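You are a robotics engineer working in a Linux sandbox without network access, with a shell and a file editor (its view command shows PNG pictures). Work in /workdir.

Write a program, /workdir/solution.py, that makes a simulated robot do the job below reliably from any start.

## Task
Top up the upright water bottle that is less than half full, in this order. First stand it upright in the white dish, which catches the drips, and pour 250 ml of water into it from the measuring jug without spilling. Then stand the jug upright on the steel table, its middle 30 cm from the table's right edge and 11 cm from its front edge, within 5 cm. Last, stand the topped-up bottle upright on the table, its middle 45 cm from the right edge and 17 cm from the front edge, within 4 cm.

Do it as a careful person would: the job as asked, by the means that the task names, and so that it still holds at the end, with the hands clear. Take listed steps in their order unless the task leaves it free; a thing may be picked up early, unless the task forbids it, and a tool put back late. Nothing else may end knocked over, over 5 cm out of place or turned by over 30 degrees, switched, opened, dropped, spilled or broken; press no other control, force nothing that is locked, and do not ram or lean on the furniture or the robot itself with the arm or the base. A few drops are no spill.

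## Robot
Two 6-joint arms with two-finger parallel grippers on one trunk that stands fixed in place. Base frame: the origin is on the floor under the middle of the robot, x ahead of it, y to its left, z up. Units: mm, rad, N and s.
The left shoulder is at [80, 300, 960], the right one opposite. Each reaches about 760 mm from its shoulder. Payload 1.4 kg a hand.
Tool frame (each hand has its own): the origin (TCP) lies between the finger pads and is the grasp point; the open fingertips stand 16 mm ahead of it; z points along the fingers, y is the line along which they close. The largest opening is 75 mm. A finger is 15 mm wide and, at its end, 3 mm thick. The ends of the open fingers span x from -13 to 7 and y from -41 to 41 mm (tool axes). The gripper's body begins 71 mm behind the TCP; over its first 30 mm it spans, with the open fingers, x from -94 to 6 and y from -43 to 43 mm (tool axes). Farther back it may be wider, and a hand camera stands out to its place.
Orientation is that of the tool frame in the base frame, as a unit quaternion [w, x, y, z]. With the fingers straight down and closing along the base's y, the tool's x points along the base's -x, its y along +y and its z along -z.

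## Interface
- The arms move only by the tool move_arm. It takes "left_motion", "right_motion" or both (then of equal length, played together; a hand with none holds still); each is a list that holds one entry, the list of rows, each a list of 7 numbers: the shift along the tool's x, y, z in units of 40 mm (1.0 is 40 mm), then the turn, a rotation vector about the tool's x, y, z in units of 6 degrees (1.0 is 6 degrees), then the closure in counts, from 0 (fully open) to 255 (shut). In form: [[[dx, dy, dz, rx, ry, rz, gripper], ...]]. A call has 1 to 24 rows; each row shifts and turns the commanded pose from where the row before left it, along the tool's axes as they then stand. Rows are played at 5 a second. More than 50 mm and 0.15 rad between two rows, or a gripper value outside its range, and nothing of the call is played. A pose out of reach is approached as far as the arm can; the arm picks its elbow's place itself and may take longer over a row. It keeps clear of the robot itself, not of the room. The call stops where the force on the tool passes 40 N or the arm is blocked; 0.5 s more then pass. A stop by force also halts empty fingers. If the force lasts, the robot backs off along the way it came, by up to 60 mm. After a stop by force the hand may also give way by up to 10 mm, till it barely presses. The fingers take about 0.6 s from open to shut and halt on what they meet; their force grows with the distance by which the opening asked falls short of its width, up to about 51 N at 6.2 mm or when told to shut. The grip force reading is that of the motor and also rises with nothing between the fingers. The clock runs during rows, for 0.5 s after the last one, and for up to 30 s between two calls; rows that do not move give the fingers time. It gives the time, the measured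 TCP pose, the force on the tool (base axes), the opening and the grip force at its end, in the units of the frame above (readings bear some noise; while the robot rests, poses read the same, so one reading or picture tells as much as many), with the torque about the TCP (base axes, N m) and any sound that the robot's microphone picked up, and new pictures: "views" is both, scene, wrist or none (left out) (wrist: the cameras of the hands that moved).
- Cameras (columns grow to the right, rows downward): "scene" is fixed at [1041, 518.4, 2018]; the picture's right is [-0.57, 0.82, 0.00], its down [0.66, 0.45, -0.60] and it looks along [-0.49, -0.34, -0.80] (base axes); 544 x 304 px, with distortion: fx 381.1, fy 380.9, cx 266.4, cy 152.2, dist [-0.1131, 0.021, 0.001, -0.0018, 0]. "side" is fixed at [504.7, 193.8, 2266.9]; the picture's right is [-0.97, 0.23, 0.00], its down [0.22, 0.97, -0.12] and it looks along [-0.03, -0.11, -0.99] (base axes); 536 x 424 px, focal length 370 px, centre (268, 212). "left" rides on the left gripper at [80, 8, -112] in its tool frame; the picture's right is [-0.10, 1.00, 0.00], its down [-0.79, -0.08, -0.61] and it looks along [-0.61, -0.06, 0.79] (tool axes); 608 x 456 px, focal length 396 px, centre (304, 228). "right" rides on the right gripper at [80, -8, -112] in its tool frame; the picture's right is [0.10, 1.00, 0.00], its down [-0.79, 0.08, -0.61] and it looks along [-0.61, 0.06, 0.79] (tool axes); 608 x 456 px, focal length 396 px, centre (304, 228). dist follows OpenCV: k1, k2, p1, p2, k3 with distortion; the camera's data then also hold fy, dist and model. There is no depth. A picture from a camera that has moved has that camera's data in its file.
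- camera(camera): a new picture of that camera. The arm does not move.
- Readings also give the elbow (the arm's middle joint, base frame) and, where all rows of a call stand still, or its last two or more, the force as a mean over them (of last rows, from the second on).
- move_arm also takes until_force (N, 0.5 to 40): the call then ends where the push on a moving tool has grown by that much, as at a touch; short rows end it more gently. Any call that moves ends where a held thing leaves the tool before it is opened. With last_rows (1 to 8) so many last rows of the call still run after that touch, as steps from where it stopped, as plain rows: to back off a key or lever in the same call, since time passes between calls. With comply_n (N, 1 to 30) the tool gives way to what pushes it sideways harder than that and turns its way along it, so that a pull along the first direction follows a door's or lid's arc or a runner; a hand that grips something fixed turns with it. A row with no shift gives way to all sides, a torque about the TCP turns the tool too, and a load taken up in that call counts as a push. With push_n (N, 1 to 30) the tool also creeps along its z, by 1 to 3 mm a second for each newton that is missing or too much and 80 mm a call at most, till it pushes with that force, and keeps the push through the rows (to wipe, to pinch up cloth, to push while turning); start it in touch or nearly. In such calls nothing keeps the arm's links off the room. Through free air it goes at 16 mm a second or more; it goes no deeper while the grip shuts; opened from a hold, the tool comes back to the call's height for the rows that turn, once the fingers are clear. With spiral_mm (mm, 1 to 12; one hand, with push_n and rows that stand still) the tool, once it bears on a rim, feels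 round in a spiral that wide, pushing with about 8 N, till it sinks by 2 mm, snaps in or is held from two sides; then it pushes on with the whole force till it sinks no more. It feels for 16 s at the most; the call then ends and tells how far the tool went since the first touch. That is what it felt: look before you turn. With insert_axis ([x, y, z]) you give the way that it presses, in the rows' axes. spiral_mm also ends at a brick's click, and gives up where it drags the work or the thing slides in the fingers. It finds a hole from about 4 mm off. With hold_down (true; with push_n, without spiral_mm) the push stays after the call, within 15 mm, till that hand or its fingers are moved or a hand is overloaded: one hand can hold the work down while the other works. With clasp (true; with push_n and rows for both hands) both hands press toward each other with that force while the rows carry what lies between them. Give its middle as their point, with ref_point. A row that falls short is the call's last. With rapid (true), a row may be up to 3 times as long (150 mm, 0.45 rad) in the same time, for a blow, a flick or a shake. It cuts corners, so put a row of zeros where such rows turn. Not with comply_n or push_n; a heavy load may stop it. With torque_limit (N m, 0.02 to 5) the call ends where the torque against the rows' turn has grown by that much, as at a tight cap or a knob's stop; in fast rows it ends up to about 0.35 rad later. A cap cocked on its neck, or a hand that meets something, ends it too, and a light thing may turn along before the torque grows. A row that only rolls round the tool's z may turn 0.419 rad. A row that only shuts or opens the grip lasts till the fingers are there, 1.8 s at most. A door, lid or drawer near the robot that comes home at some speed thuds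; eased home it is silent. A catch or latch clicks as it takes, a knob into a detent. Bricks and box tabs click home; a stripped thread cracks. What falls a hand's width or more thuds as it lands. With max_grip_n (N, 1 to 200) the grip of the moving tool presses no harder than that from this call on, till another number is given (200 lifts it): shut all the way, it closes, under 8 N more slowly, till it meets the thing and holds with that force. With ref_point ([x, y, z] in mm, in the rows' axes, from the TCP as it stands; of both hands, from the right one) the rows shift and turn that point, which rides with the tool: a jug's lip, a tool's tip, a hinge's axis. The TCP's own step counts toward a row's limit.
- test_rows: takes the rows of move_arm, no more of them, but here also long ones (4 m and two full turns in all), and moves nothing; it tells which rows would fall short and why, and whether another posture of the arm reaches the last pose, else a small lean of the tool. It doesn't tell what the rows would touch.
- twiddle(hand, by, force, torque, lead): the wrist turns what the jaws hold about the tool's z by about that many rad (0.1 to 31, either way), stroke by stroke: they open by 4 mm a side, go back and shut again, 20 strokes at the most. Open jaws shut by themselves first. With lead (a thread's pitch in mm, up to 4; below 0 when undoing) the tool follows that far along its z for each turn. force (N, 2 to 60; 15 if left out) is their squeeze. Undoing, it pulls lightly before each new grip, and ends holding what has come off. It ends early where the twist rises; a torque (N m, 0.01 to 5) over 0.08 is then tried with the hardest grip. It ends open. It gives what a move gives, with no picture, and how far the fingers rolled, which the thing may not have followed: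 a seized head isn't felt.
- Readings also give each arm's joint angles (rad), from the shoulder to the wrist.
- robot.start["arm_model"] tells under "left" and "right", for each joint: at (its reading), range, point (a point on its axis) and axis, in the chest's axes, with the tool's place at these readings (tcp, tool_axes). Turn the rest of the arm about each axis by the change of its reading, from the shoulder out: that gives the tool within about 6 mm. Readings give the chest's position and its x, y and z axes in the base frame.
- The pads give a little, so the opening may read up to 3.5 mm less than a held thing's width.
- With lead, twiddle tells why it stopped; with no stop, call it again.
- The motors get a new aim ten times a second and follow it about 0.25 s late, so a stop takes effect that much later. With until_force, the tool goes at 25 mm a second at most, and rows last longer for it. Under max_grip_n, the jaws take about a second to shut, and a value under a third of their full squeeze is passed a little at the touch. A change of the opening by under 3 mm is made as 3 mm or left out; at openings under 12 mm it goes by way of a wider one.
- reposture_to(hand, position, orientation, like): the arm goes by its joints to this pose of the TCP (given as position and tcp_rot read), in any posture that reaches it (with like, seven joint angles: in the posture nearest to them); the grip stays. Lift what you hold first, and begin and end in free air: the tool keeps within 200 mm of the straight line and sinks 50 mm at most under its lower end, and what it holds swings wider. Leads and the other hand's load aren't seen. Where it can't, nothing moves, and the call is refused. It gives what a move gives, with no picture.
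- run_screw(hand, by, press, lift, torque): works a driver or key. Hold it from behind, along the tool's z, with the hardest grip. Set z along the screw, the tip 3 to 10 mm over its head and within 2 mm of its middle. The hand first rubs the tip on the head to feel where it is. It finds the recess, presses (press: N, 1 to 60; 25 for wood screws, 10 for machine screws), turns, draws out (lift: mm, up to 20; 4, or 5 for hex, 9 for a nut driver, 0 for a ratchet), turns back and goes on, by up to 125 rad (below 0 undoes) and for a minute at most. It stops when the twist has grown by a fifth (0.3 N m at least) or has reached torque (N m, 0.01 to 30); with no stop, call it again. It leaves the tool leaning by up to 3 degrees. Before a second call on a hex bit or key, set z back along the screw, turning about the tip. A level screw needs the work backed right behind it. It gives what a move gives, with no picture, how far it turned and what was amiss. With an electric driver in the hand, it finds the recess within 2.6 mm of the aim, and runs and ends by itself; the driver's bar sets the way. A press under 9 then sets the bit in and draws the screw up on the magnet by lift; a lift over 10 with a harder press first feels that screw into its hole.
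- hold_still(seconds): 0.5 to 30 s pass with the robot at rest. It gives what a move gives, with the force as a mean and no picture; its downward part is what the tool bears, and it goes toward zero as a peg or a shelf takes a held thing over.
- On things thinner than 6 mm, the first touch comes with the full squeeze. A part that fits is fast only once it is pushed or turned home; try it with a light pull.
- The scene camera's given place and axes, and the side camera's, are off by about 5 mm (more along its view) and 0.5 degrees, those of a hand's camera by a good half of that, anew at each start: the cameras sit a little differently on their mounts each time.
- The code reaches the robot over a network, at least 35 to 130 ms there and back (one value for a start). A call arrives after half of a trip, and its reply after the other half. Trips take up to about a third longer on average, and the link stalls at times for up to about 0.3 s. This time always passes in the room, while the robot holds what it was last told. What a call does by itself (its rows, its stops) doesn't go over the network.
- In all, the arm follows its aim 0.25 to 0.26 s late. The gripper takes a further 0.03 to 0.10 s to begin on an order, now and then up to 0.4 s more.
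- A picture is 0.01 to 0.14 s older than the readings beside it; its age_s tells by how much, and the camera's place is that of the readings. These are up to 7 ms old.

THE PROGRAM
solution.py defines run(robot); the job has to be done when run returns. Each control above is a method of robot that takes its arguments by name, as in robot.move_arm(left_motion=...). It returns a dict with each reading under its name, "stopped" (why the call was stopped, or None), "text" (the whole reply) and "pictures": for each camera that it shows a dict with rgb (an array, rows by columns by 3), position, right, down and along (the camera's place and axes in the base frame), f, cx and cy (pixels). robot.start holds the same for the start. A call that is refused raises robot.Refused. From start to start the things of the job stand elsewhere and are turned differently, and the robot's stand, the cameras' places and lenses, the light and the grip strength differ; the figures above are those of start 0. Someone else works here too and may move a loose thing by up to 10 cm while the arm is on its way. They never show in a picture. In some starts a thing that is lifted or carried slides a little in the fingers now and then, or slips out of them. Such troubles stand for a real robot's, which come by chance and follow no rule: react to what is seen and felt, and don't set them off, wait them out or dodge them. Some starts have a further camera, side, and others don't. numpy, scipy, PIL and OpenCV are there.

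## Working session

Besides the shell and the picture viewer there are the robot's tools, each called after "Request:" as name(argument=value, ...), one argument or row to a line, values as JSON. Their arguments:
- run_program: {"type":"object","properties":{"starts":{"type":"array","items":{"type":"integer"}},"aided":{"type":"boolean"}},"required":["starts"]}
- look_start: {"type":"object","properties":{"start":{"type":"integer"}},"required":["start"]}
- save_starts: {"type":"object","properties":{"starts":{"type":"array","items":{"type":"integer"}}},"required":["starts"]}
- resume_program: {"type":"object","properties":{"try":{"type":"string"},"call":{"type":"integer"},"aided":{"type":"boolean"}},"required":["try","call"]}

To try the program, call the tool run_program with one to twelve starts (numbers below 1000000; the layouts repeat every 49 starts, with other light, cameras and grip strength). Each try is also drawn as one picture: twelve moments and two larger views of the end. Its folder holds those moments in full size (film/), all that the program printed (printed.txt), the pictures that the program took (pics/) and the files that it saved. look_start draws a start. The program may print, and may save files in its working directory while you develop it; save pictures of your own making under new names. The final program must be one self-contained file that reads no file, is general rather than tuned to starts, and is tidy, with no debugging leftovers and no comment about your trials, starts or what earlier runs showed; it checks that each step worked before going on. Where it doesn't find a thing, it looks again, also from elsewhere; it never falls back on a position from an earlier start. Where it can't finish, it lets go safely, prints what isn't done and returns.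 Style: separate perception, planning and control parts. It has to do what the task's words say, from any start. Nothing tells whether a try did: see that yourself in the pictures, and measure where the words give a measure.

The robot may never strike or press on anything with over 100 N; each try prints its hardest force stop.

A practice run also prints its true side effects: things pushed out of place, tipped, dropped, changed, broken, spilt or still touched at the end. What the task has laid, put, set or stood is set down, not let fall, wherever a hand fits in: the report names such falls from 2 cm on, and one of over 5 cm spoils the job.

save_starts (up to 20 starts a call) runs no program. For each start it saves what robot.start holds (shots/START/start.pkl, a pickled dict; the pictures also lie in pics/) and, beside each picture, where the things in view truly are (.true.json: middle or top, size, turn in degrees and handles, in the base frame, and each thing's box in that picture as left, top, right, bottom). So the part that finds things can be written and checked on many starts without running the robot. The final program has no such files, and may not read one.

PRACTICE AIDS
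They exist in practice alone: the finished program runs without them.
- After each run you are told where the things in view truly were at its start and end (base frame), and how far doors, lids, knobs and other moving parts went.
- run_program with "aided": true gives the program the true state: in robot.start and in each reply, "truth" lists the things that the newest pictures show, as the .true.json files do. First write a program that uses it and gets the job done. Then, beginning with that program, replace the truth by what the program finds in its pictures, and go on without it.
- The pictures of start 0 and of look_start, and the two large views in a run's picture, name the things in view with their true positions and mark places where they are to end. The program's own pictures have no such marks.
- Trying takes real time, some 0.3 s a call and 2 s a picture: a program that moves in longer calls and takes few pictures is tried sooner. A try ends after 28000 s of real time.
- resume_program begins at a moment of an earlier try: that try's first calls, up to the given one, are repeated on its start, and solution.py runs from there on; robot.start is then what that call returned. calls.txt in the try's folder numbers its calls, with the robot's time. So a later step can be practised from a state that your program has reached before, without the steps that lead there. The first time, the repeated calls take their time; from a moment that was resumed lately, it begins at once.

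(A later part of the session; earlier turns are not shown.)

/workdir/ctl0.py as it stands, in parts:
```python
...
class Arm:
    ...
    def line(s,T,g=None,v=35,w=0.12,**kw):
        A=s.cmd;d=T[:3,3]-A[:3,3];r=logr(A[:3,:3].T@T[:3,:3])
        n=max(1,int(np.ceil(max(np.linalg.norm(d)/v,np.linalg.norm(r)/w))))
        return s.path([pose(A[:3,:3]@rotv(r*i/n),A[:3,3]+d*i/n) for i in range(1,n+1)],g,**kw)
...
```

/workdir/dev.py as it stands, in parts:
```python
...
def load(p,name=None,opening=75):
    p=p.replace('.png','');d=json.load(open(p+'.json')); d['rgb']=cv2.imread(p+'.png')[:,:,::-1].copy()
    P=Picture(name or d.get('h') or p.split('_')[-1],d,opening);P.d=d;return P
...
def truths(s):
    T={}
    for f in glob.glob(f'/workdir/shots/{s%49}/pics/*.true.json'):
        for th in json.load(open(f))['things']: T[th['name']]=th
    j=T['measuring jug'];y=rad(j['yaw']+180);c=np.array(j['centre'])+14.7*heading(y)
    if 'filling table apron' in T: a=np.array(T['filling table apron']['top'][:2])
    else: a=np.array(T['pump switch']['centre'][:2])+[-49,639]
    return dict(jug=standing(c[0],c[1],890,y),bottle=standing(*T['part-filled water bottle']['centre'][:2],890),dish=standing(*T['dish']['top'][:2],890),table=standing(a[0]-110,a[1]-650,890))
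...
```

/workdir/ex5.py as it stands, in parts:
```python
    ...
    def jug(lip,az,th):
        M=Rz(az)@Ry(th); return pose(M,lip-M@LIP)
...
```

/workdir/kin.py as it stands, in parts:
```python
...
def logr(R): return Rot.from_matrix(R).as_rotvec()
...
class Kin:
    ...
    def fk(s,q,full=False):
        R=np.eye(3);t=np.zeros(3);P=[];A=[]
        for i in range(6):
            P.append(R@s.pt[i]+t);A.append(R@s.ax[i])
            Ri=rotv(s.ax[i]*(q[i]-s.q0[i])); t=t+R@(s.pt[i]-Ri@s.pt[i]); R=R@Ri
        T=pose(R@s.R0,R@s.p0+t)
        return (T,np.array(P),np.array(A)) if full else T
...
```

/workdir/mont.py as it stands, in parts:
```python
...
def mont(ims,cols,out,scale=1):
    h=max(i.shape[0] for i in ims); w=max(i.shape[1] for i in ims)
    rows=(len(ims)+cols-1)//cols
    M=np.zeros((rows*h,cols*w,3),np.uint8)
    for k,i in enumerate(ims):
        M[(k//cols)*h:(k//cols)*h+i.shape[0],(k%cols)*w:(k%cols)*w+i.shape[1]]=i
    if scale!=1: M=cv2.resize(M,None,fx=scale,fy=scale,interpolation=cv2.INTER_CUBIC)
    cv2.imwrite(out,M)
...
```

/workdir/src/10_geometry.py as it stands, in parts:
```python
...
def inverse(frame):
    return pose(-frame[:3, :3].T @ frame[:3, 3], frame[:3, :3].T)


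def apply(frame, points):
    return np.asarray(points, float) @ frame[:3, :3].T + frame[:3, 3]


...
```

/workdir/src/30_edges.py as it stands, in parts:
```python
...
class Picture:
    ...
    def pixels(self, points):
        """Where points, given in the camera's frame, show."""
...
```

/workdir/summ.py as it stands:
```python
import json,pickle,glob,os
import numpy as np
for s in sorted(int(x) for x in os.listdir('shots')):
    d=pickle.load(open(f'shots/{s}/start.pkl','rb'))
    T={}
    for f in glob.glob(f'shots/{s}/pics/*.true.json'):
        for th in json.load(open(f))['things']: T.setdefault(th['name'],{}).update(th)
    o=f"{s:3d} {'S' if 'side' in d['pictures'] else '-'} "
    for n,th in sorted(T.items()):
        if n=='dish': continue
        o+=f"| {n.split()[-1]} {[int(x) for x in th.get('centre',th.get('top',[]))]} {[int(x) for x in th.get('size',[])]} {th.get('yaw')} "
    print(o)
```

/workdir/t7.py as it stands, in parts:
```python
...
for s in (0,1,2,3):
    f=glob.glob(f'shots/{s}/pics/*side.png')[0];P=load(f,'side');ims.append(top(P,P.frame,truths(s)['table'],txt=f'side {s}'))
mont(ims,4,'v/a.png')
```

```bash
cd /workdir; cat ex3.py; cat cal1.py; cat mock.py; python3 summ.py | head -60
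```

```text
def run(robot):
    L,R=SArm(robot,'left'),SArm(robot,'right')
    for a in (L,R):
        T=a.goal.copy();T[:3,3]+=[-20,0,200]; T[:3,:3]=rotv([0,-0.6,0])@T[:3,:3]
        r=a.lin(T,v=40)
    b=np.array(truth(robot.start,B)['centre']);d=np.array(truth(robot.start,'dish')['top']);j=truth(robot.start,J)
    az=np.arctan2(b[1]-300,b[0]-60)
    G=tool([b[0],b[1],1114],az,rad(15))
    L.to(G@tr([0,0,-80]))
    L.lin(G);L.fix(1)
    r=L.wait(6,255,max_grip_n=25);L.com=(inv(L.T)@[b[0],b[1],940,1])[:3]
    r=L.lin(sh(L.goal,[0,0,55]),v=15,W=2.5);L.err('lift');print(tt(r,B))
    c=np.array(truth(r,B)['centre']);r=L.lin(sh(L.goal,[d[0]-c[0],d[1]-c[1],0]),v=20);L.err('over');print(tt(r,B))
    c=np.array(truth(r,B)['centre']);r=L.lin(sh(L.goal,[d[0]-c[0],d[1]-c[1],1011-c[2]]),v=12);L.err('down');print(tt(r,B))
    r=L.wait(4,W=0);L.err('unload');print(tt(r,B))
    r=L.wait(4,0);print(tt(r,B));b=np.array(truth(r,B)['centre'])
    r=L.lin(L.goal@tr([0,0,-90]))
    p=L.lookpose(np.array([b[0]-120,b[1]+210,1180]),np.array([b[0],b[1],1100]),prefer=rad(-90));L.go([p[2]],views='wrist');L.err('look')
    h=np.array(j['handles'][0]);az=rad(j['yaw']+90)
    G=tool([h[0],h[1],985],az,rad(12));G=G@tr([0,0,10])
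    R.to(sh(G@tr([0,0,-90]),[0,0,60]))
    R.lin(G@tr([0,0,-90]),120)
    R.lin(G);R.fix(1)
    r=R.wait(5,255,views='wrist');R.err('grip');print(tt(r,J))
    y=rad(j['yaw']);ax=np.array(j['centre'])-12.5*np.array([np.cos(y),np.sin(y),0]);ax[2]=890
    Jp=pose(Rz(y+np.pi),ax);Gr=inv(Jp)@R.T;R.com=(inv(Gr)@[0,0,42,1])[:3]
    r=R.lin(sh(R.goal,[0,0,40]),v=8,W=6.5,views='wrist');R.err('lift');print(tt(r,J))
    r=R.fix(2,views='wrist');R.err('fix');print(tt(r,J))
    LIP=np.array([74,0,143])
    def jug(lip,az,th):
        M=Rz(az)@Ry(th); return pose(M,lip-M@LIP)
    az=np.arctan2(b[1]+300,b[0]-60)+rad(75);u=np.array([np.cos(az),np.sin(az),0])
    lip=np.array([b[0],b[1],1150])
    r=R.lin(jug(lip-60*u,az,0)@Gr,v=15,w=.06);R.err('near');print(tt(r,J))
    r=R.poses([jug(lip-60*u*(1-i/12),az,rad(25*i/12))@Gr for i in range(1,13)]);R.err('25');print(tt(r,J))
    r=R.fix(2,views='both');R.err('fix');print(tt(r,J),b,az)
    robot.camera(camera='left')
    import pickle;pickle.dump([{k:v for k,v in a.__dict__.items() if k not in('r','last','k')} for a in (L,R)]+[Gr,az,b],open('state.pkl','wb'))
from dev import *
class Scene:
    "all things as one rigid shape"
    def __init__(s,T,shapes): s.T=T;s.shapes=shapes
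    def contours(s,eye):
        out=[]
        for k,(n,sh) in enumerate(s.shapes.items()):
            F=s.T[n];p,m,kd,pt=sh.contours(apply(inverse(F),eye));c=[apply(F,p),m@F[:3,:3].T,kd,pt+10*k]
            for n2,s2 in s.shapes.items():
                if n2!=n and n2!='table':
                    b=inverse(s.T[n2]);c=chosen(c,~s2.covers(apply(b,eye),apply(b,c[0]),4,True))
            out.append(c)
        return joined(*out)
CAMT={'left':pose([80,8,-112],nearest_rotation(np.array([[-.1,1,0],[-.79,-.08,-.61],[-.61,-.06,.79]]).T)),'right':pose([80,-8,-112],nearest_rotation(np.array([[.1,1,0],[-.79,.08,-.61],[-.61,.06,.79]]).T))}
def shapes(): return dict(dish=Dish(),bottle=Bottle(),jug=Jug(),table=Line((0,0,0),(0,1200,0)))
def alldata():
    for s in (0,5,10,34):
        for n in range(26): yield s,f'runs/008_start{s}/c{n:02d}'
    for n in ['008_right','009_right','011_right','012_right','014_right','015_left','016_left','018_left','019_left']: yield 3,'runs/004_start3/pics/'+n
def prior(P,O):
    tool=P.frame@inverse(CAMT[P.name]);A=adj(inverse(O)@tool)
    return A@np.diag([5,5,5,.04,.04,.04])**2@A.T
if __name__=='__main__':
    res={};ims=[]
    for s,f in alldata():
        P=load(f);T=truths(s);O=T['dish'];sc=Scene({k:inverse(O)@v for k,v in T.items()},shapes())
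        t=time.time();F=fit_shape(P,sc,inverse(P.frame)@O,prior(P,O),tries=8)
        if F is None: continue
        res[f]=(s,O@inverse(F.frame),F.score)
        if len(ims)<12 and len(res)%6==1: ims.append(draw(P,[Outline(P,sc,F.frame).pixels],txt=f'{f[-12:]} {F.score:.2f} {F.surprise:.1f}'))
    print(np.array([r[2] for r in res.values()]),time.time()-t)
    pickle.dump(res,open('cal1.pkl','wb'));mont(ims,3,'v/a.png')
import sys,pickle,json,glob,runpy,os,time,numpy as np
from kin import *
class Mock:
    class Refused(Exception): pass
    def __init__(s,n):
        s.start=pickle.load(open(f'/workdir/shots/{n}/start.pkl','rb'));T={}
        for f in glob.glob(f'/workdir/shots/{n}/pics/*.true.json'):
            for th in json.load(open(f))['things']: T[th['name']]=th
        s.start['truth']=list(T.values());s.r=dict(s.start);s.k={h:Kin(s.start['arm_model'][h]) for h in('left','right')};s.n=0
        s.T={h:pose(Rot.from_quat(np.roll(s.r[h+'_tcp_rot'],-1)).as_matrix(),s.r[h+'_position']) for h in s.k}
    def camera(s,camera): return s.r
    def move_arm(s,**kw):
        s.n+=1;s.r=dict(s.r)
        for h in s.k:
            if h+'_motion' not in kw: continue
            q=np.array(s.r[h+'_joint angles'])[IDX];assert len(kw[h+'_motion'][0])<=24
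            for w in kw[h+'_motion'][0]:
                w=np.array(w);assert np.linalg.norm(w[:3])*40<=50 and np.linalg.norm(w[3:6])*np.radians(6)<=.15,w
                s.T[h]=s.T[h]@pose(rotv(w[3:6]*np.radians(6)),w[:3]*40);q,e=s.k[h].ik(s.T[h],q);s.r['clock']+=.2
            F=s.k[h].fk(q);s.r[h+'_position']=F[:3,3].tolist();s.r[h+'_tcp_rot']=np.roll(Rot.from_matrix(F[:3,:3]).as_quat(),1).tolist();s.r[h+'_joint angles']=np.insert(q,2,0).tolist()
        return s.r
if __name__=='__main__':
    os.makedirs('/tmp/mock',exist_ok=True);os.chdir('/tmp/mock')
    for n in sys.argv[1:]:
        t=time.time();m=Mock(int(n));runpy.run_path('/workdir/solution.py')['run'](m);print('done',n,m.n,'calls',round(time.time()-t,1),'s')
  0 S | apron [535, 120, 890] [1100, 200] -90.0 | jug [563, -279, 962] [173, 120, 145] 113.0 | bottle [591, 125, 1007] [65, 62, 234] 85.0 | dish [535, 1, 910] [122, 119, 41] -100.0 
  1 S | apron [635, 170, 890] [1100, 200] -90.0 | jug [742, -191, 962] [173, 120, 145] -58.0 | bottle [651, 177, 1007] [65, 62, 234] -153.0 | switch [684, -469, 1179] [] None | bowl [714, -577, 756] [100, 100, 265] -90.0 | dish [595, 60, 910] [122, 119, 41] -90.0 
  2 S | apron [635, 120, 890] [1100, 200] -90.0 | jug [744, -165, 962] [173, 120, 145] 91.0 | bottle [627, 134, 1007] [65, 62, 234] 60.0 | dish [590, 6, 910] [122, 119, 41] -96.0 
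  3 S | apron [635, 120, 890] [1100, 200] -90.0 | jug [626, -191, 962] [173, 120, 145] 77.0 | bottle [663, 129, 1007] [65, 62, 234] 106.0 | dish [615, 2, 910] [122, 119, 41] -12.0 
  4 S | apron [585, 70, 890] [1100, 200] -90.0 | jug [697, -314, 962] [173, 120, 145] -56.0 | bottle [583, 86, 1007] [65, 62, 234] -54.0 | dish [527, -60, 910] [122, 119, 41] -99.0 
  5 S | apron [535, 120, 890] [1100, 200] -90.0 | jug [560, -245, 962] [173, 120, 145] 50.0 | bottle [595, 133, 1007] [65, 62, 234] 118.0 | dish [586, -54, 910] [122, 119, 41] 179.0 
  6 S | apron [635, 170, 890] [1100, 200] -90.0 | jug [679, -208, 962] [173, 120, 145] 122.0 | bottle [706, 164, 1007] [65, 62, 234] -64.0 | switch [684, -469, 1179] [] None | bowl [714, -577, 756] [100, 100, 265] -90.0 | dish [685, 37, 910] [122, 119, 41] -2.0 
  7 S | apron [585, 170, 890] [1100, 200] -90.0 | jug [569, -140, 962] [173, 120, 145] -115.0 | bottle [599, 185, 1007] [65, 62, 234] -118.0 | switch [634, -469, 1179] [] None | bowl [664, -577, 756] [100, 100, 265] -90.0 | dish [565, 55, 910] [122, 119, 41] 80.0 
  8 S | jug [668, -172, 962] [173, 120, 145] 109.0 | bottle [582, 133, 1007] [65, 62, 234] -69.0 | switch [634, -519, 1179] [] None | bowl [664, -627, 756] [100, 100, 265] -90.0 | dish [545, 10, 910] [122, 119, 41] -90.0 
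  9 S | apron [585, 120, 890] [1100, 200] -90.0 | jug [684, -231, 962] [173, 120, 145] 157.0 | bottle [691, 140, 1007] [65, 62, 234] -180.0 | switch [634, -519, 1179] [] None | bowl [664, -627, 756] [100, 100, 265] -90.0 | dish [545, 10, 910] [122, 119, 41] -90.0 
 10 S | apron [535, 120, 890] [1100, 200] -90.0 | jug [507, -207, 962] [173, 120, 145] -52.0 | bottle [554, 124, 1007] [65, 62, 234] -1.0 | dish [479, 2, 910] [122, 119, 41] 99.0 
 11 S | apron [585, 70, 890] [1100, 200] -90.0 | jug [648, -323, 962] [173, 120, 145] -7.0 | bottle [643, 74, 1007] [65, 62, 234] -8.0 | dish [556, -51, 910] [122, 119, 41] -105.0 
 12 S | jug [493, -302, 962] [173, 120, 145] -65.0 | bottle [565, 139, 1007] [65, 62, 234] 143.0 | switch [584, -519, 1179] [] None | bowl [614, -627, 756] [100, 100, 265] -90.0 | dish [566, -15, 910] [122, 119, 41] -54.0 
 13 S | apron [585, 70, 890] [1100, 200] -90.0 | jug [656, -255, 962] [173, 120, 145] 86.0 | bottle [602, 85, 1007] [65, 62, 234] -111.0 | dish [592, -68, 910] [122, 119, 41] -119.0 
 14 S | jug [636, -260, 962] [173, 120, 145] -56.0 | bottle [584, 134, 1007] [65, 62, 234] 167.0 | switch [634, -519, 1179] [] None | bowl [664, -627, 756] [100, 100, 265] -90.0 | dish [559, -16, 910] [122, 119, 41] -151.0 
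 15 S | apron [635, 120, 890] [1100, 200] -90.0 | jug [678, -235, 962] [173, 120, 145] -18.0 | bottle [681, 138, 1007] [65, 62, 234] 5.0 | dish [575, 7, 910] [122, 119, 41] -3.0 
 16 S | apron [585, 120, 890] [1100, 200] -90.0 | jug [631, -180, 962] [173, 120, 145] -27.0 | bottle [600, 138, 1007] [65, 62, 234] -110.0 | switch [634, -519, 1179] [] None | bowl [664, -627, 756] [100, 100, 265] -90.0 | dish [619, 7, 910] [122, 119, 41] 99.0 
 17 S | apron [635, 120, 890] [1100, 200] -90.0 | jug [618, -200, 962] [173, 120, 145] -66.0 | bottle [700, 131, 1007] [65, 62, 234] -96.0 | dish [629, -14, 910] [122, 119, 41] -174.0 
 18 S | apron [585, 120, 890] [1100, 200] -90.0 | jug [583, -204, 962] [173, 120, 145] 171.0 | bottle [647, 129, 1007] [65, 62, 234] -149.0 | switch [634, -519, 1179] [] None | bowl [664, -627, 756] [100, 100, 265] -90.0 | dish [552, -2, 910] [122, 119, 41] 82.0 
 19 S | apron [635, 70, 890] [1100, 200] -90.0 | jug [620, -307, 962] [173, 120, 145] 111.0 | bottle [620, 79, 1007] [65, 62, 234] 90.0 | dish [670, -49, 910] [122, 119, 41] 100.0 
 20 S | apron [635, 70, 890] [1100, 200] -90.0 | jug [586, -291, 962] [173, 120, 145] 74.0 | bottle [717, 55, 1007] [65, 62, 234] -116.0 | dish [581, -51, 910] [122, 119, 41] -78.0 
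 21 S | apron [535, 70, 890] [1100, 200] -90.0 | jug [527, -339, 962] [173, 120, 145] -64.0 | bottle [541, 88, 1007] [65, 62, 234] 112.0 | dish [553, -40, 910] [122, 119, 41] -86.0 
 22 S | apron [585, 120, 890] [1100, 200] -90.0 | jug [615, -282, 962] [173, 120, 145] -9.0 | bottle [648, 124, 1007] [65, 62, 234] 73.0 | dish [526, 1, 910] [122, 119, 41] -79.0 
 23 S | apron [585, 170, 890] [1100, 200] -90.0 | jug [567, -149, 962] [173, 120, 145] -81.0 | bottle [677, 189, 1007] [65, 62, 234] -60.0 | switch [634, -469, 1179] [] None | bowl [664, -577, 756] [100, 100, 265] -90.0 | dish [534, 140, 910] [122, 119, 41] -56.0 
 24 S | apron [585, 70, 890] [1100, 200] -90.0 | jug [655, -238, 962] [173, 120, 145] -157.0 | bottle [659, 72, 1007] [65, 62, 234] 106.0 | dish [545, -40, 910] [122, 119, 41] -90.0 
 25 S | apron [585, 120, 890] [1100, 200] -90.0 | jug [583, -262, 962] [173, 120, 145] 56.0 | bottle [671, 130, 1007] [65, 62, 234] 21.0 | dish [531, 107, 910] [122, 119, 41] 14.0 
 26 S | jug [676, -171, 962] [173, 120, 145] 96.0 | bottle [589, 159, 1007] [65, 62, 234] -23.0 | switch [634, -469, 1179] [] None | bowl [664, -577, 756] [100, 100, 265] -90.0 | dish [548, 10, 910] [122, 119, 41] 101.0 
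 27 S | apron [585, 120, 890] [1100, 200] -90.0 | jug [655, -164, 962] [173, 120, 145] -88.0 | bottle [629, 128, 1007] [65, 62, 234] -63.0 | switch [634, -519, 1179] [] None | bowl [664, -627, 756] [100, 100, 265] -90.0 | dish [621, 7, 910] [122, 119, 41] -4.0 
 28 S | apron [635, 70, 890] [1100, 200] -90.0 | jug [596, -278, 962] [173, 120, 145] 120.0 | bottle [664, 81, 1007] [65, 62, 234] -47.0 | dish [672, -63, 910] [122, 119, 41] 159.0 
 29 S | apron [585, 170, 890] [1100, 200] -90.0 | jug [597, -154, 962] [173, 120, 145] -108.0 | bottle [669, 160, 1007] [65, 62, 234] 119.0 | bowl [664, -577, 756] [100, 100, 265] -90.0 | dish [545, 60, 910] [122, 119, 41] -90.0 
 30 S | apron [585, 120, 890] [1100, 200] -90.0 | jug [674, -219, 962] [173, 120, 145] -72.0 | bottle [648, 126, 1007] [65, 62, 234] -6.0 | bowl [664, -627, 756] [100, 100, 265] -90.0 | dish [545, 10, 910] [122, 119, 41] -90.0 
 31 S | apron [585, 120, 890] [1100, 200] -90.0 | jug [557, -290, 962] [173, 120, 145] -21.0 | bottle [627, 136, 1007] [65, 62, 234] -101.0 | dish [564, 15, 910] [122, 119, 41] 179.0 
 32 S | apron [585, 120, 890] [1100, 200] -90.0 | jug [638, -217, 962] [173, 120, 145] -155.0 | bottle [662, 138, 1007] [65, 62, 234] 159.0 | switch [634, -519, 1179] [] None | bowl [664, -627, 756] [100, 100, 265] -90.0 | dish [588, -28, 910] [122, 119, 41] 96.0 
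 33 S | apron [585, 120, 890] [1100, 200] -90.0 | jug [544, -166, 962] [173, 120, 145] -74.0 | bottle [639, 127, 1007] [65, 62, 234] 174.0 | bowl [664, -627, 756] [100, 100, 265] -90.0 | dish [545, 10, 910] [122, 119, 41] -90.0 
 34 S | apron [535, 120, 890] [1100, 200] -90.0 | jug [528, -221, 962] [173, 120, 145] -43.0 | bottle [628, 125, 1007] [65, 62, 234] 0.0 | dish [537, 12, 910] [122, 119, 41] -98.0 
 35 S | apron [585, 120, 890] [1100, 200] -90.0 | jug [620, -182, 962] [173, 120, 145] -103.0 | bottle [600, 132, 1007] [65, 62, 234] 180.0 | switch [634, -519, 1179] [] None | bowl [664, -627, 756] [100, 100, 265] -90.0 | dish [524, -2, 910] [122, 119, 41] 81.0 
 36 S | apron [585, 170, 890] [1100, 200] -90.0 | jug [692, -200, 962] [173, 120, 145] -95.0 | bottle [567, 187, 1007] [65, 62, 234] -57.0 | switch [634, -469, 1179] [] None | bowl [664, -577, 756] [100, 100, 265] -90.0 | dish [630, 38, 910] [122, 119, 41] 91.0 
 37 S | apron [535, 120, 890] [1100, 200] -90.0 | jug [548, -183, 962] [173, 120, 145] -133.0 | bottle [628, 119, 1007] [65, 62, 234] 40.0 | dish [495, 10, 910] [122, 119, 41] -90.0 
 38 S | apron [535, 70, 890] [1100, 200] -90.0 | jug [500, -349, 962] [173, 120, 145] -63.0 | bottle [588, 89, 1007] [65, 62, 234] -20.0 | dish [588, -73, 910] [122, 119, 41] 155.0 
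```

View /workdir/start0/pics/000_scene.png

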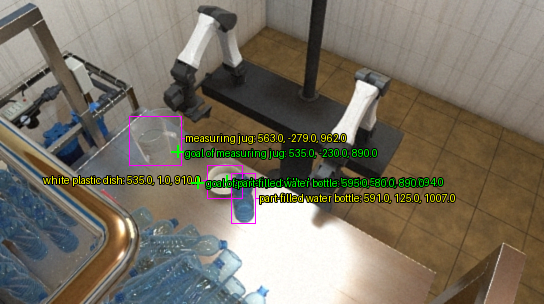

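View /workdir/runs/006_start14/pics/033_left.png

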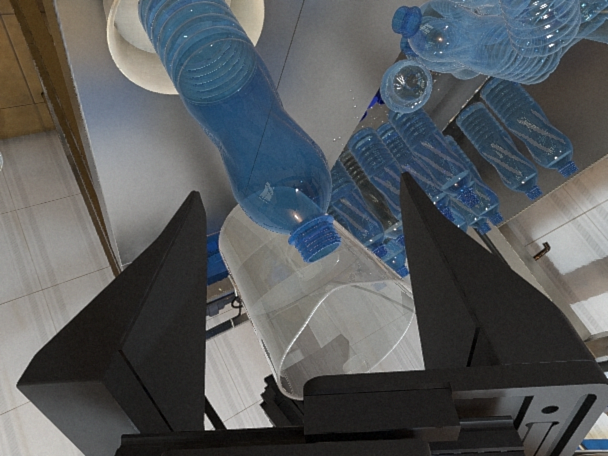

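```bash
cd /workdir; python3 - <<'E'
import pickle,numpy as np,json
from kin import *
np.set_printoptions(precision=3,suppress=True,linewidth=170)
for s in (0,14):
    S=pickle.load(open(f'shots/{s}/start.pkl','rb'))
    print([k for k in S])
    for h in('left','right'):
        m=S['arm_model'][h]
        for k in m: print(h,k,np.array(m[k]).tolist())
    print(S['chest position'],S['chest axes'])
p=S['pictures']['left'];print({k:(v if k!='rgb' else v.shape) for k,v in p.items()})
L=json.load(open('runs/015_start14/log.json'))
for e in L[::8]:
    k=Kin(S['arm_model'][e['h']]);F=k.fk(e['q']);T=np.array(e['T']);print(F[:3,3]-T[:3,3],np.degrees(logr(F[:3,:3]@T[:3,:3].T)),np.array(e['q']),np.degrees(np.array(e['qc'])-e['q']))
E
cat cal5.py; head -c 1500 runs/015_start14/printed.txt; tail -5 runs/015_start14/calls.txt
```

```text
['stopped', 'text', 'clock', 'left_position', 'left_tcp_rot', 'left_force', 'left_ft_torque', 'left_gripper_width', 'left_finger_force', 'left_joint angles', 'left_elbow', 'right_position', 'right_tcp_rot', 'right_force', 'right_ft_torque', 'right_gripper_width', 'right_finger_force', 'right_joint angles', 'right_elbow', 'chest position', 'chest axes', 'pictures', 'arm_model']
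left at [-0.00279, 0.13631, 0.0, 2.06158, 0.9355, 1.5783, -0.00436]
left range [[-2.58309, 3.01942], [-1.53589, 2.05949], [0.0, 0.0], [0.03491, 3.05433], [-1.53589, 1.53589], [0.03491, 3.10669], [-2.05949, 2.05949]]
left point [[60.0, 300.0, -40.9], [80.0, 300.0, 0.0], [80.0, 300.0, 0.0], [115.9, 300.1, 261.6], [349.5, 300.8, 166.4], [389.6, 300.9, 92.7], [350.4, 301.1, 57.1]]
left axis [[0.0, 0.0, -1.0], [-0.0027, 1.0, 0.0], [0.0, 0.0, 0.0], [-0.0027, 1.0, 0.0], [-0.0027, 1.0, 0.0], [1.0, 0.0027, 0.0082], [-0.0082, -0.0075, 0.9999]]
left slides [False, False, False, False, False, False, False]
left tcp [307.4, 302.1, -74.3]
left tool_axes [[-1.0, 0.0016, -0.0081], [0.0016, 1.0, 0.0075], [0.0082, 0.0075, -0.9999]]
right at [-0.00489, 0.13893, 0.0, 2.06455, 0.93183, 1.57743, -0.00559]
right range [[-2.58309, 3.01942], [-1.53589, 2.05949], [0.0, 0.0], [0.03491, 3.05433], [-1.53589, 1.53589], [0.03491, 3.10669], [-2.05949, 2.05949]]
right point [[60.0, -300.0, -40.9], [80.0, -300.1, 0.0], [80.0, -300.1, 0.0], [116.6, -300.3, 261.5], [349.6, -301.4, 165.0], [389.6, -301.6, 91.2], [350.3, -301.7, 55.7]]
right axis [[0.0, 0.0, 1.0], [0.0049, 1.0, 0.0], [0.0, 0.0, 0.0], [0.0049, 1.0, 0.0], [0.0049, 1.0, 0.0], [-1.0, 0.0049, -0.0063], [0.0062, -0.0067, -1.0]]
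right slides [False, False, False, False, False, False, False]
right tcp [307.1, -302.6, -75.6]
right tool_axes [[-1.0, -0.0007, -0.0062], [-0.0006, 1.0, -0.0067], [0.0062, -0.0067, -1.0]]
[0.1, 0.1, 959.8] [[1.0, 0.0, 0.0], [0.0, 1.0, 0.0], [0.0, 0.0, 1.0]]
['stopped', 'text', 'clock', 'left_position', 'left_tcp_rot', 'left_force', 'left_ft_torque', 'left_gripper_width', 'left_finger_force', 'left_joint angles', 'left_elbow', 'right_position', 'right_tcp_rot', 'right_force', 'right_ft_torque', 'right_gripper_width', 'right_finger_force', 'right_joint angles', 'right_elbow', 'chest position', 'chest axes', 'pictures', 'arm_model']
left at [0.00349, 0.46653, 0.0, 1.62926, 1.04615, 1.56364, -0.00384]
left range [[-2.58309, 3.01942], [-1.53589, 2.05949], [0.0, 0.0], [0.03491, 3.05433], [-1.53589, 1.53589], [0.03491, 3.10669], [-2.05949, 2.05949]]
left point [[60.0, 300.0, -40.9], [80.0, 299.9, 0.0], [80.0, 299.9, 0.0], [198.7, 299.5, 235.8], [440.8, 298.6, 164.9], [480.3, 298.5, 90.9], [440.8, 298.4, 55.6]]
left axis [[0.0, 0.0, -1.0], [0.0035, 1.0, 0.0], [0.0, 0.0, 0.0], [0.0035, 1.0, 0.0], [0.0035, 1.0, 0.0], [1.0, -0.0035, -0.0003], [0.0004, 0.0072, 1.0]]
left slides [False, False, False, False, False, False, False]
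left tcp [396.7, 297.8, -75.3]
left tool_axes [[-1.0, 0.0074, 0.0003], [0.0074, 0.9999, -0.0072], [-0.0004, -0.0072, -1.0]]
right at [0.00541, 0.46827, 0.0, 1.62944, 1.04475, 1.58109, -0.00436]
right range [[-2.58309, 3.01942], [-1.53589, 2.05949], [0.0, 0.0], [0.03491, 3.05433], [-1.53589, 1.53589], [0.03491, 3.10669], [-2.05949, 2.05949]]
right point [[60.0, -300.0, -40.9], [80.0, -299.9, 0.0], [80.0, -299.9, 0.0], [199.1, -299.2, 235.6], [441.1, -297.9, 164.2], [480.5, -297.8, 90.2], [441.0, -298.3, 54.9]]
right axis [[0.0, 0.0, 1.0], [-0.0053, 1.0, 0.0], [0.0, 0.0, 0.0], [-0.0053, 1.0, 0.0], [-0.0053, 1.0, 0.0], [-1.0, -0.0053, 0.0008], [-0.0008, -0.0102, -0.9999]]
right slides [False, False, False, False, False, False, False]
right tcp [396.9, -300.1, -76.0]
right tool_axes [[-1.0, -0.0098, 0.0009], [-0.0098, 0.9999, -0.0102], [-0.0008, -0.0102, -0.9999]]
[0.2, -0.0, 960.2] [[1.0, 0.0, 0.0], [0.0, 1.0, 0.0], [0.0, 0.0, 1.0]]
{'position': array([316.3, 307.2, 995. ]), 'right': array([ 0.104,  0.995, -0.008]), 'down': array([ 0.787, -0.077,  0.612]), 'along': array([ 0.608, -0.07 , -0.791]), 'f': 396.4, 'cx': 304.0, 'cy': 228.0, 'age_s': 0.037, 'rgb': (456, 608, 3)}
[ 0.164 -0.035 -0.445] [-0.002  0.056  0.009] [ 0.471 -0.073  2.129 -0.129  1.445  1.773] [-0.023 -1.001  1.007 -0.912  0.098  0.434]
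[0.069 0.155 0.244] [-0.027 -0.058 -0.034] [ 0.328  0.253  1.379  0.038  1.782 -0.534] [  0.135  -3.991  -1.865 -10.333  -0.044   1.282]
[ 0.047 -0.121 -0.659] [-0.056  0.068 -0.101] [ 0.363  0.25   1.325  0.063  1.824 -0.67 ] [ 0.387 -2.59  -3.595 -9.867  0.609  0.397]
[-0.184 -0.01   0.385] [-0.016 -0.063 -0.019] [ 0.41   0.272  1.264  0.068  1.881 -0.81 ] [ 0.201 -2.002 -3.181 -9.291  0.154 -0.456]
from cal2 import *
import kin
from scipy.optimize import least_squares
def info(f):
    s,C,_=res[f];P=load(f);O,sc=scene(s,par);F=refine_fit(P,sc,inverse(C)@O,prior(P,O)*9,np.zeros(6),reaches=(2,1.5))
    C=O@inverse(F.frame);A=adj(inverse(O)@C);return shifted(C,[0,0,-1.7]),A.T@F.information@A,P
D={}
for f,(s,C,sc) in res.items():
    if s==3 or sc<.28: continue
    C,I,P=info(f);D.setdefault((s,P.name),[]).append((C,I,P.frame,np.array(P.d['q']),np.array(P.d['qc']),np.array(P.d['qprev']),np.array(P.d['T'])))
pickle.dump(D,open('cal5.pkl','wb'))
for k,v in list(D.items())[:3]:
    print(k)
    for C,I,C0,q,qc,qp,T in v:
        M=inverse(T)@C0;e=step_between(T,C@inverse(M));sd=np.sqrt(np.diag(np.linalg.inv(I)))
        print(e[:3].round(1),np.degrees(e[3:]).round(1),'sd',sd[:3].max().round(1),np.degrees(sd[3:].max()).round(2),q,np.degrees(qc-q).round(1))
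print(M,CAMT[k[1]])
look l 49.0 goal [ 443.   34. 1090.] err [ 4.3 -3.1 -0.8] [ 0.5  0.  -0.2] q [ 0.47 -0.07  2.13 -0.13  1.45  1.77] bias [ 0.1  0.3 -0.3 -0.6  0.2  0.1] F [ 3.1 -2.3  1.7] w 74.4
35 r 55.6 goal [ 609. -174. 1201.] err [ 1.   0.5 -1.8] [-0.3  0.2 -0.1] q [ 0.33  0.25  1.38  0.04  1.78 -0.53] bias [ 0.3 -1.1  0.2 -1.8  0.3  0.2] F [ 7.5  1.4 -3.4] w 9.6
{'centre': [598.0, -122.0, 1133.0], 'yaw': -71.0, 'tilt': 36, 'handles': [[617.0, -180.0, 1186.0]], 'foot_top_z': [1022.0, 1243.0]}
dict_keys(['stopped', 'text', 'taken', 'truth', 'pictures']) taken
37 57.4 [ 0.09 -0.91 -4.08] 38 [561.0, -16.0, 1011.0] [ 4.1  0.2 -6.7] []
39 59.1 [-0.92  0.28  0.58] 40 [561.0, -17.0, 1011.0] [ -1.5  -1.  -11.1] []
41 60.9 [-2.79  0.13  1.67] 42 [561.0, -17.0, 1011.0] [ -2.4  -0.7 -10.9] []
43 62.7 [-2.16 -1.46  2.63] 44 [561.0, -17.0, 1011.0] [-2.8 -1.8 -9.3] []
45 64.4 [-1.5   0.29  5.73] 46 [561.0, -17.0, 1011.0] [ -5.1  -2.7 -10.4] []
47 66.2 [-0.99  0.47  1.  ] 48 [561.0, -17.0, 1011.0] [ -5.1  -1.5 -10.2] []
49 68.0 [0.22 1.14 2.12] 50 [561.0, -17.0, 1011.0] [ -9.6  -4.5 -15.3] []
51 69.8 [0.3  0.55 1.81] 52 [561.0, -17.0, 1011.0] [-10.3  -5.4 -14.9] []
53 71.5 [0.91 0.35 4.35] 54 [561.0, -17.0, 1011.0] [ -9.5  -4.  -12.9] []
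55 73.3 [1.73 0.45 5.08] 56 [561.0, -17.0, 1011.0] [-10.3  -4.5 -14.1] []
watchdog
63 71.6 s camera
64 72.5 s reposture_to
65 73.3 s reposture_to
66 73.4 s camera
67 74.3 s reposture_to
```

```bash
cd /workdir; python3 - <<'E'
import cv2,glob
from mont import mont
ims=[cv2.imread(f'runs/008_start5/c{n:02d}.png') for n in (0,2,4,6,8,10,13,15,17,19,22,25)]
mont(ims,4,'v/a.png')
E
cat mont.py; cat ex4.py | head -50
```

```text
import sys,cv2,numpy as np
def mont(ims,cols,out,scale=1):
    h=max(i.shape[0] for i in ims); w=max(i.shape[1] for i in ims)
    rows=(len(ims)+cols-1)//cols
    M=np.zeros((rows*h,cols*w,3),np.uint8)
    for k,i in enumerate(ims):
        M[(k//cols)*h:(k//cols)*h+i.shape[0],(k%cols)*w:(k%cols)*w+i.shape[1]]=i
    if scale!=1: M=cv2.resize(M,None,fx=scale,fy=scale,interpolation=cv2.INTER_CUBIC)
    cv2.imwrite(out,M)
if __name__=='__main__':
    mont([cv2.imread(f) for f in sys.argv[4:]],int(sys.argv[2]),sys.argv[1],float(sys.argv[3]))
def run(robot):
    L,R=SArm(robot,'left'),SArm(robot,'right')
    for a in (L,R):
        T=a.goal.copy();T[:3,3]+=[-40,0,200]; T[:3,:3]=rotv([0,-0.6,0])@T[:3,:3]
        r=a.lin(T,v=40)
    b=np.array(truth(robot.start,B)['centre']);d=np.array(truth(robot.start,'dish')['top']);j=np.array(truth(robot.start,J)['centre'])
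    print(b,d,truth(robot.start,J))
    rng=np.random.default_rng(int(b[0]))
    pts=np.array([(0,40,16,1),(0,-40,16,1),(-94,43,-71,1),(-94,-43,-71,1),(105,0,-112,1),(80,0,-112,1),(-44,0,-200,1),(-44,0,-120,1),(0,45,-71,1),(0,-45,-71,1)]).T
    def free(a,q):
        X=(a.k.fk(q)@pts)[:3].T
        for c,r,h in ((b,85,1170),(j,135,1080),(d,100,975)):
            if np.any((np.linalg.norm(X[:,:2]-c[:2],axis=1)<r)&(X[:,2]<h)): return False
        return X[:,2].min()>930 and X[:,0].max()<700 and X[:,1].min()>-430 and X[:,0].min()>60
    n=0
    for a in (L,R):
        home=a.qg.copy();k=0
        for tries in range(60000):
            if k>=13: break
            t=[d+[0,0,60],(d+b)/2,(d+j)/2,j if a is R else b+[0,0,20]][rng.integers(4)]
            q=rng.uniform([-.5,-.6,.4,-.3,.6,-1.9],[.9,1.,2.3,1.45,2.5,1.9])
            C=a.k.fk(q)@CAM[a.h];x=(inv(C)@np.r_[t,1])[:3]
            if not(220<x[2]<480 and abs(x[0]/x[2])<.15 and -.35<x[1]/x[2]<-.1): continue
            if not all(free(a,a.qg+(q-a.qg)*s) for s in np.linspace(0.05,1,15)): continue
            a.go([q],views='wrist');k+=1
            p=a.last['pictures'][a.h];LOG[-1]['pic']=n;cv2.imwrite(f'c{n:02d}.png',p['rgb'][:,:,::-1])
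            json.dump({**{x:np.array(y).tolist() for x,y in p.items() if x!='rgb'},**LOG[-1],'qprev':LOG[-2]['qc']},open(f'c{n:02d}.json','w'));n+=1
        up=a.qg.copy()
        for tries in range(500):
            if all(free(a,a.qg+(up-a.qg)*s) and free(a,home+(up-home)*s) for s in np.linspace(0.05,.95,15)): break
            up=rng.uniform([-.5,-.6,.4,-.3,.6,-1.9],[.9,1.,2.3,1.45,2.5,1.9])
        a.go([up,home]);print('looks',k,tries)
```

View /workdir/v/a.png

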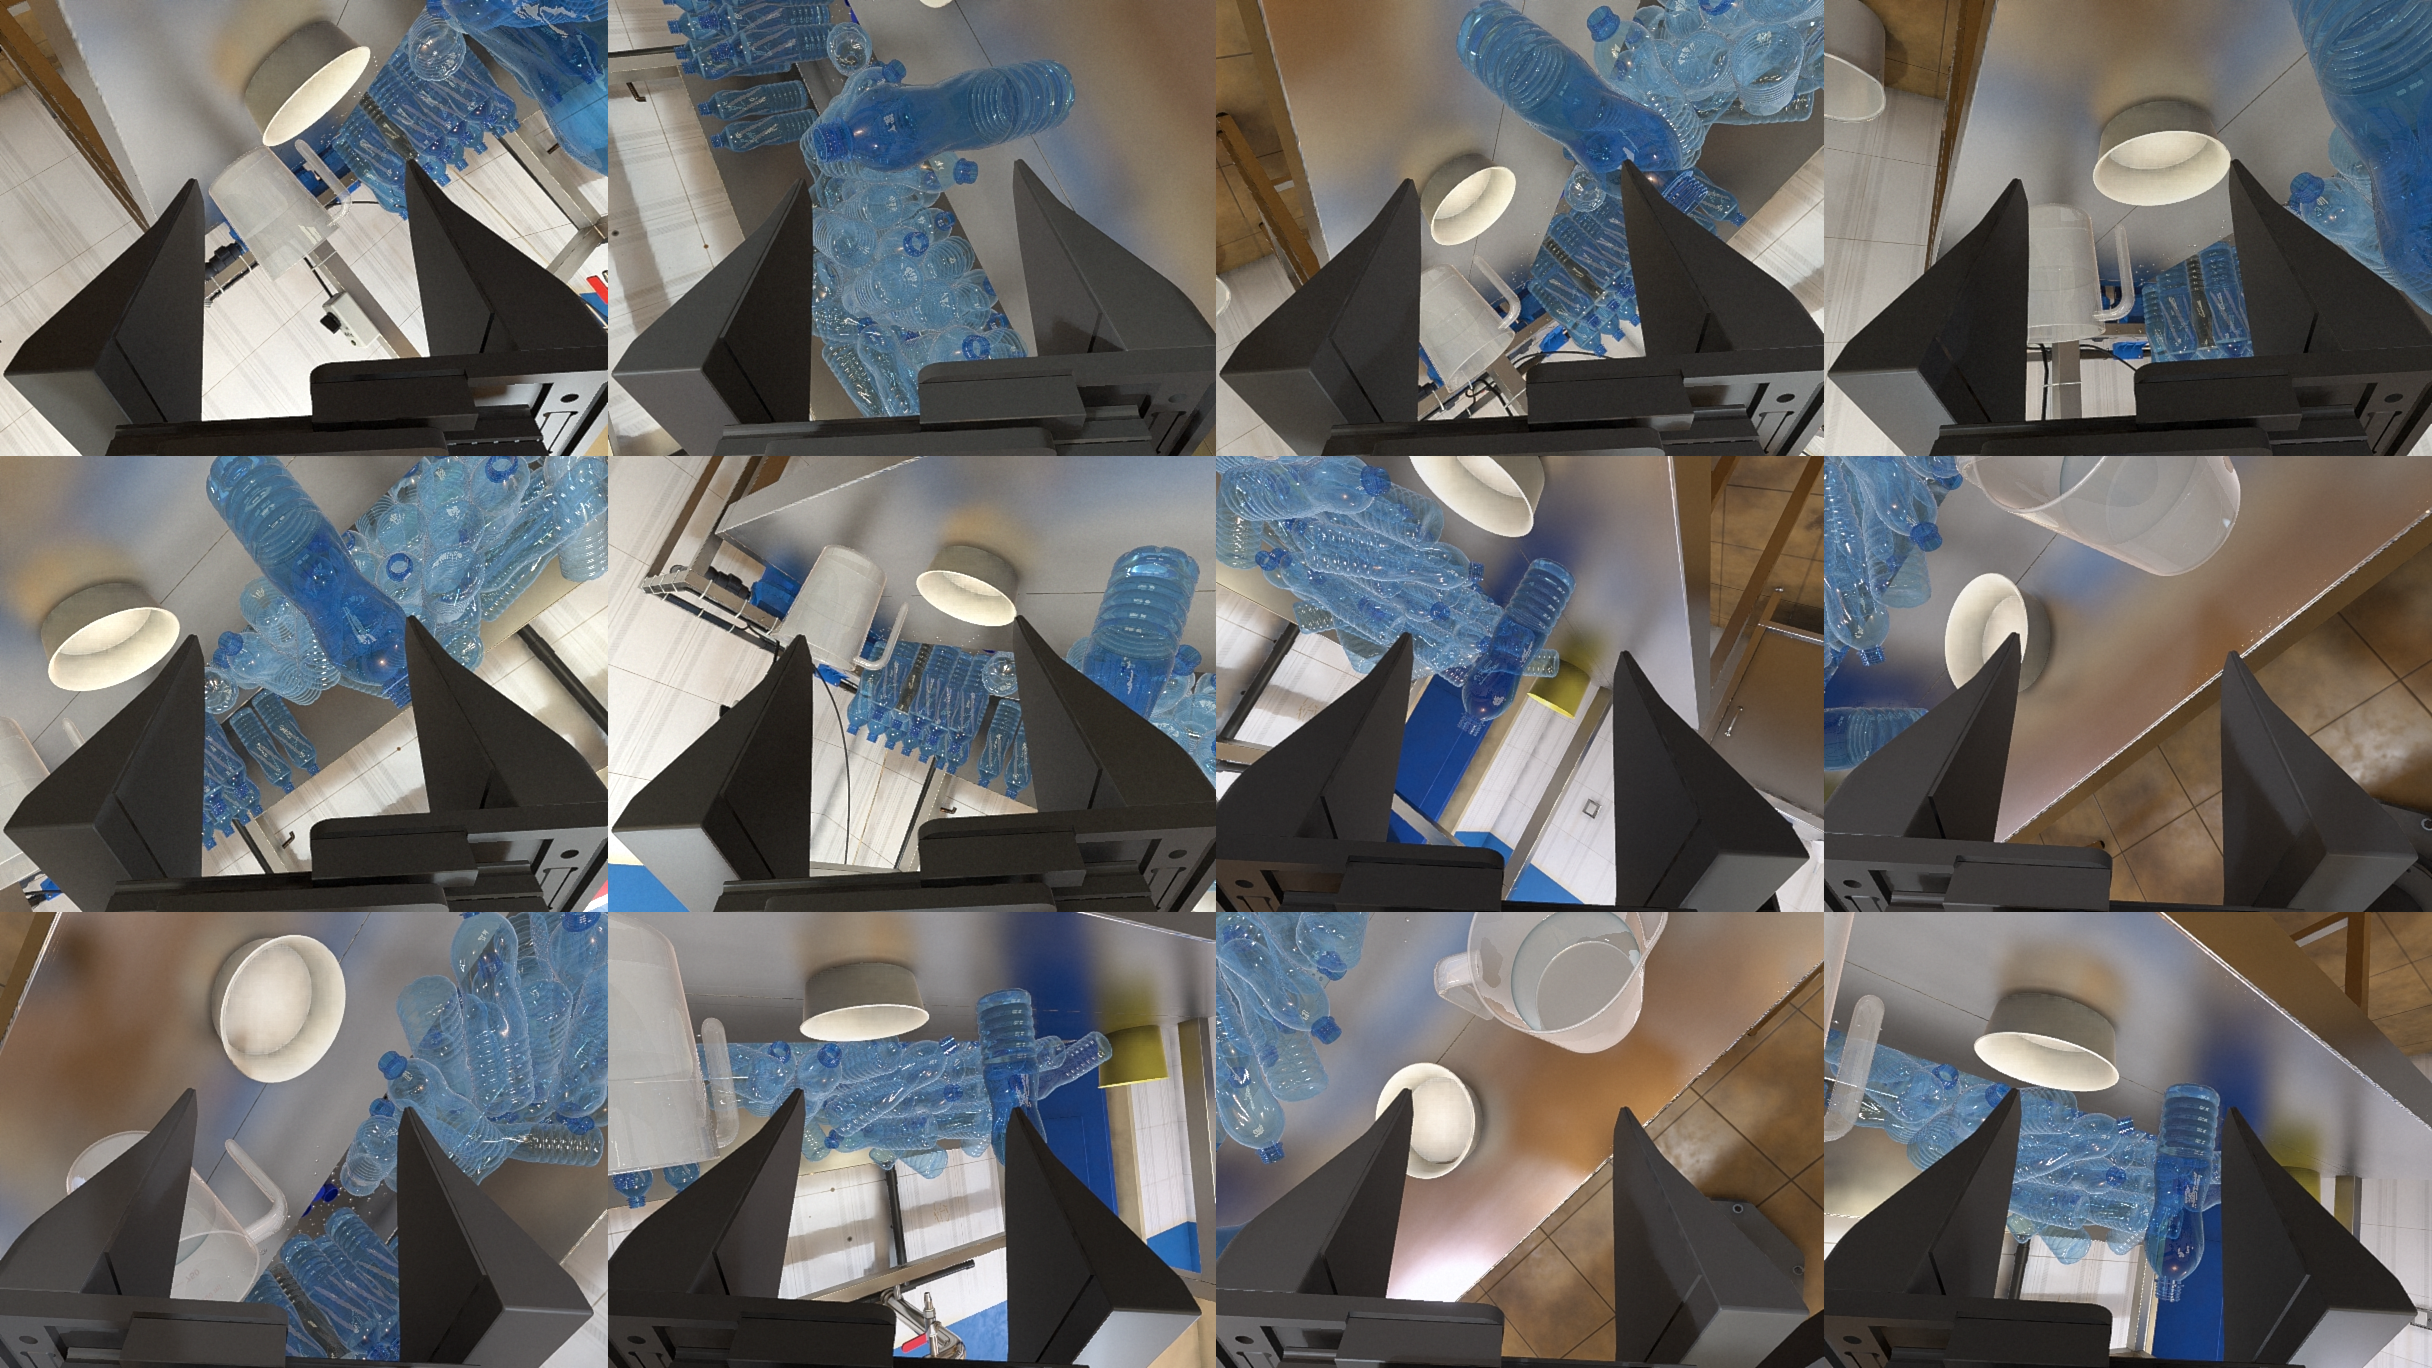

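```bash
cd /workdir
cat > t10.py <<'E'
from dev import *
ims=[]
for s in (0,2,7,13,21,28):
    f=f'shots/{s}/pics/000_side'
    f=glob.glob(f'shots/{s}/pics/*side.png')[0]
    P=load(f,'side');T=truths(s)['table'];k=1.0
    X,Y=np.meshgrid(np.arange(700,-120,-1/k),np.arange(1000,-150,-1/k),indexing='ij')
    pts=np.stack([X,Y,0*X+30],-1).reshape(-1,3);uv=P.pixels(apply(inverse(P.frame)@T,pts)).reshape(*X.shape,2).astype(np.float32)
    im=cv2.remap(P.rgb[:,:,::-1].copy(),uv,None,cv2.INTER_CUBIC)
    for x in range(0,700,100): cv2.line(im,(0,700-x),(20,700-x),(0,0,255));cv2.putText(im,str(x),(22,704-x),0,.5,(0,0,255))
    for y in range(0,1000,100): cv2.line(im,(1000-y,780),(1000-y,820),(0,0,255));cv2.putText(im,str(y),(1000-y,775),0,.5,(0,0,255))
    cv2.line(im,(0,400),(1150,400),(0,255,255));cv2.line(im,(1000,0),(1000,700),(0,255,255))
    ims.append(im)
mont(ims,2,'v/a.png',.8)
E
timeout 100 python3 t10.py
```

```text
(no output)
```

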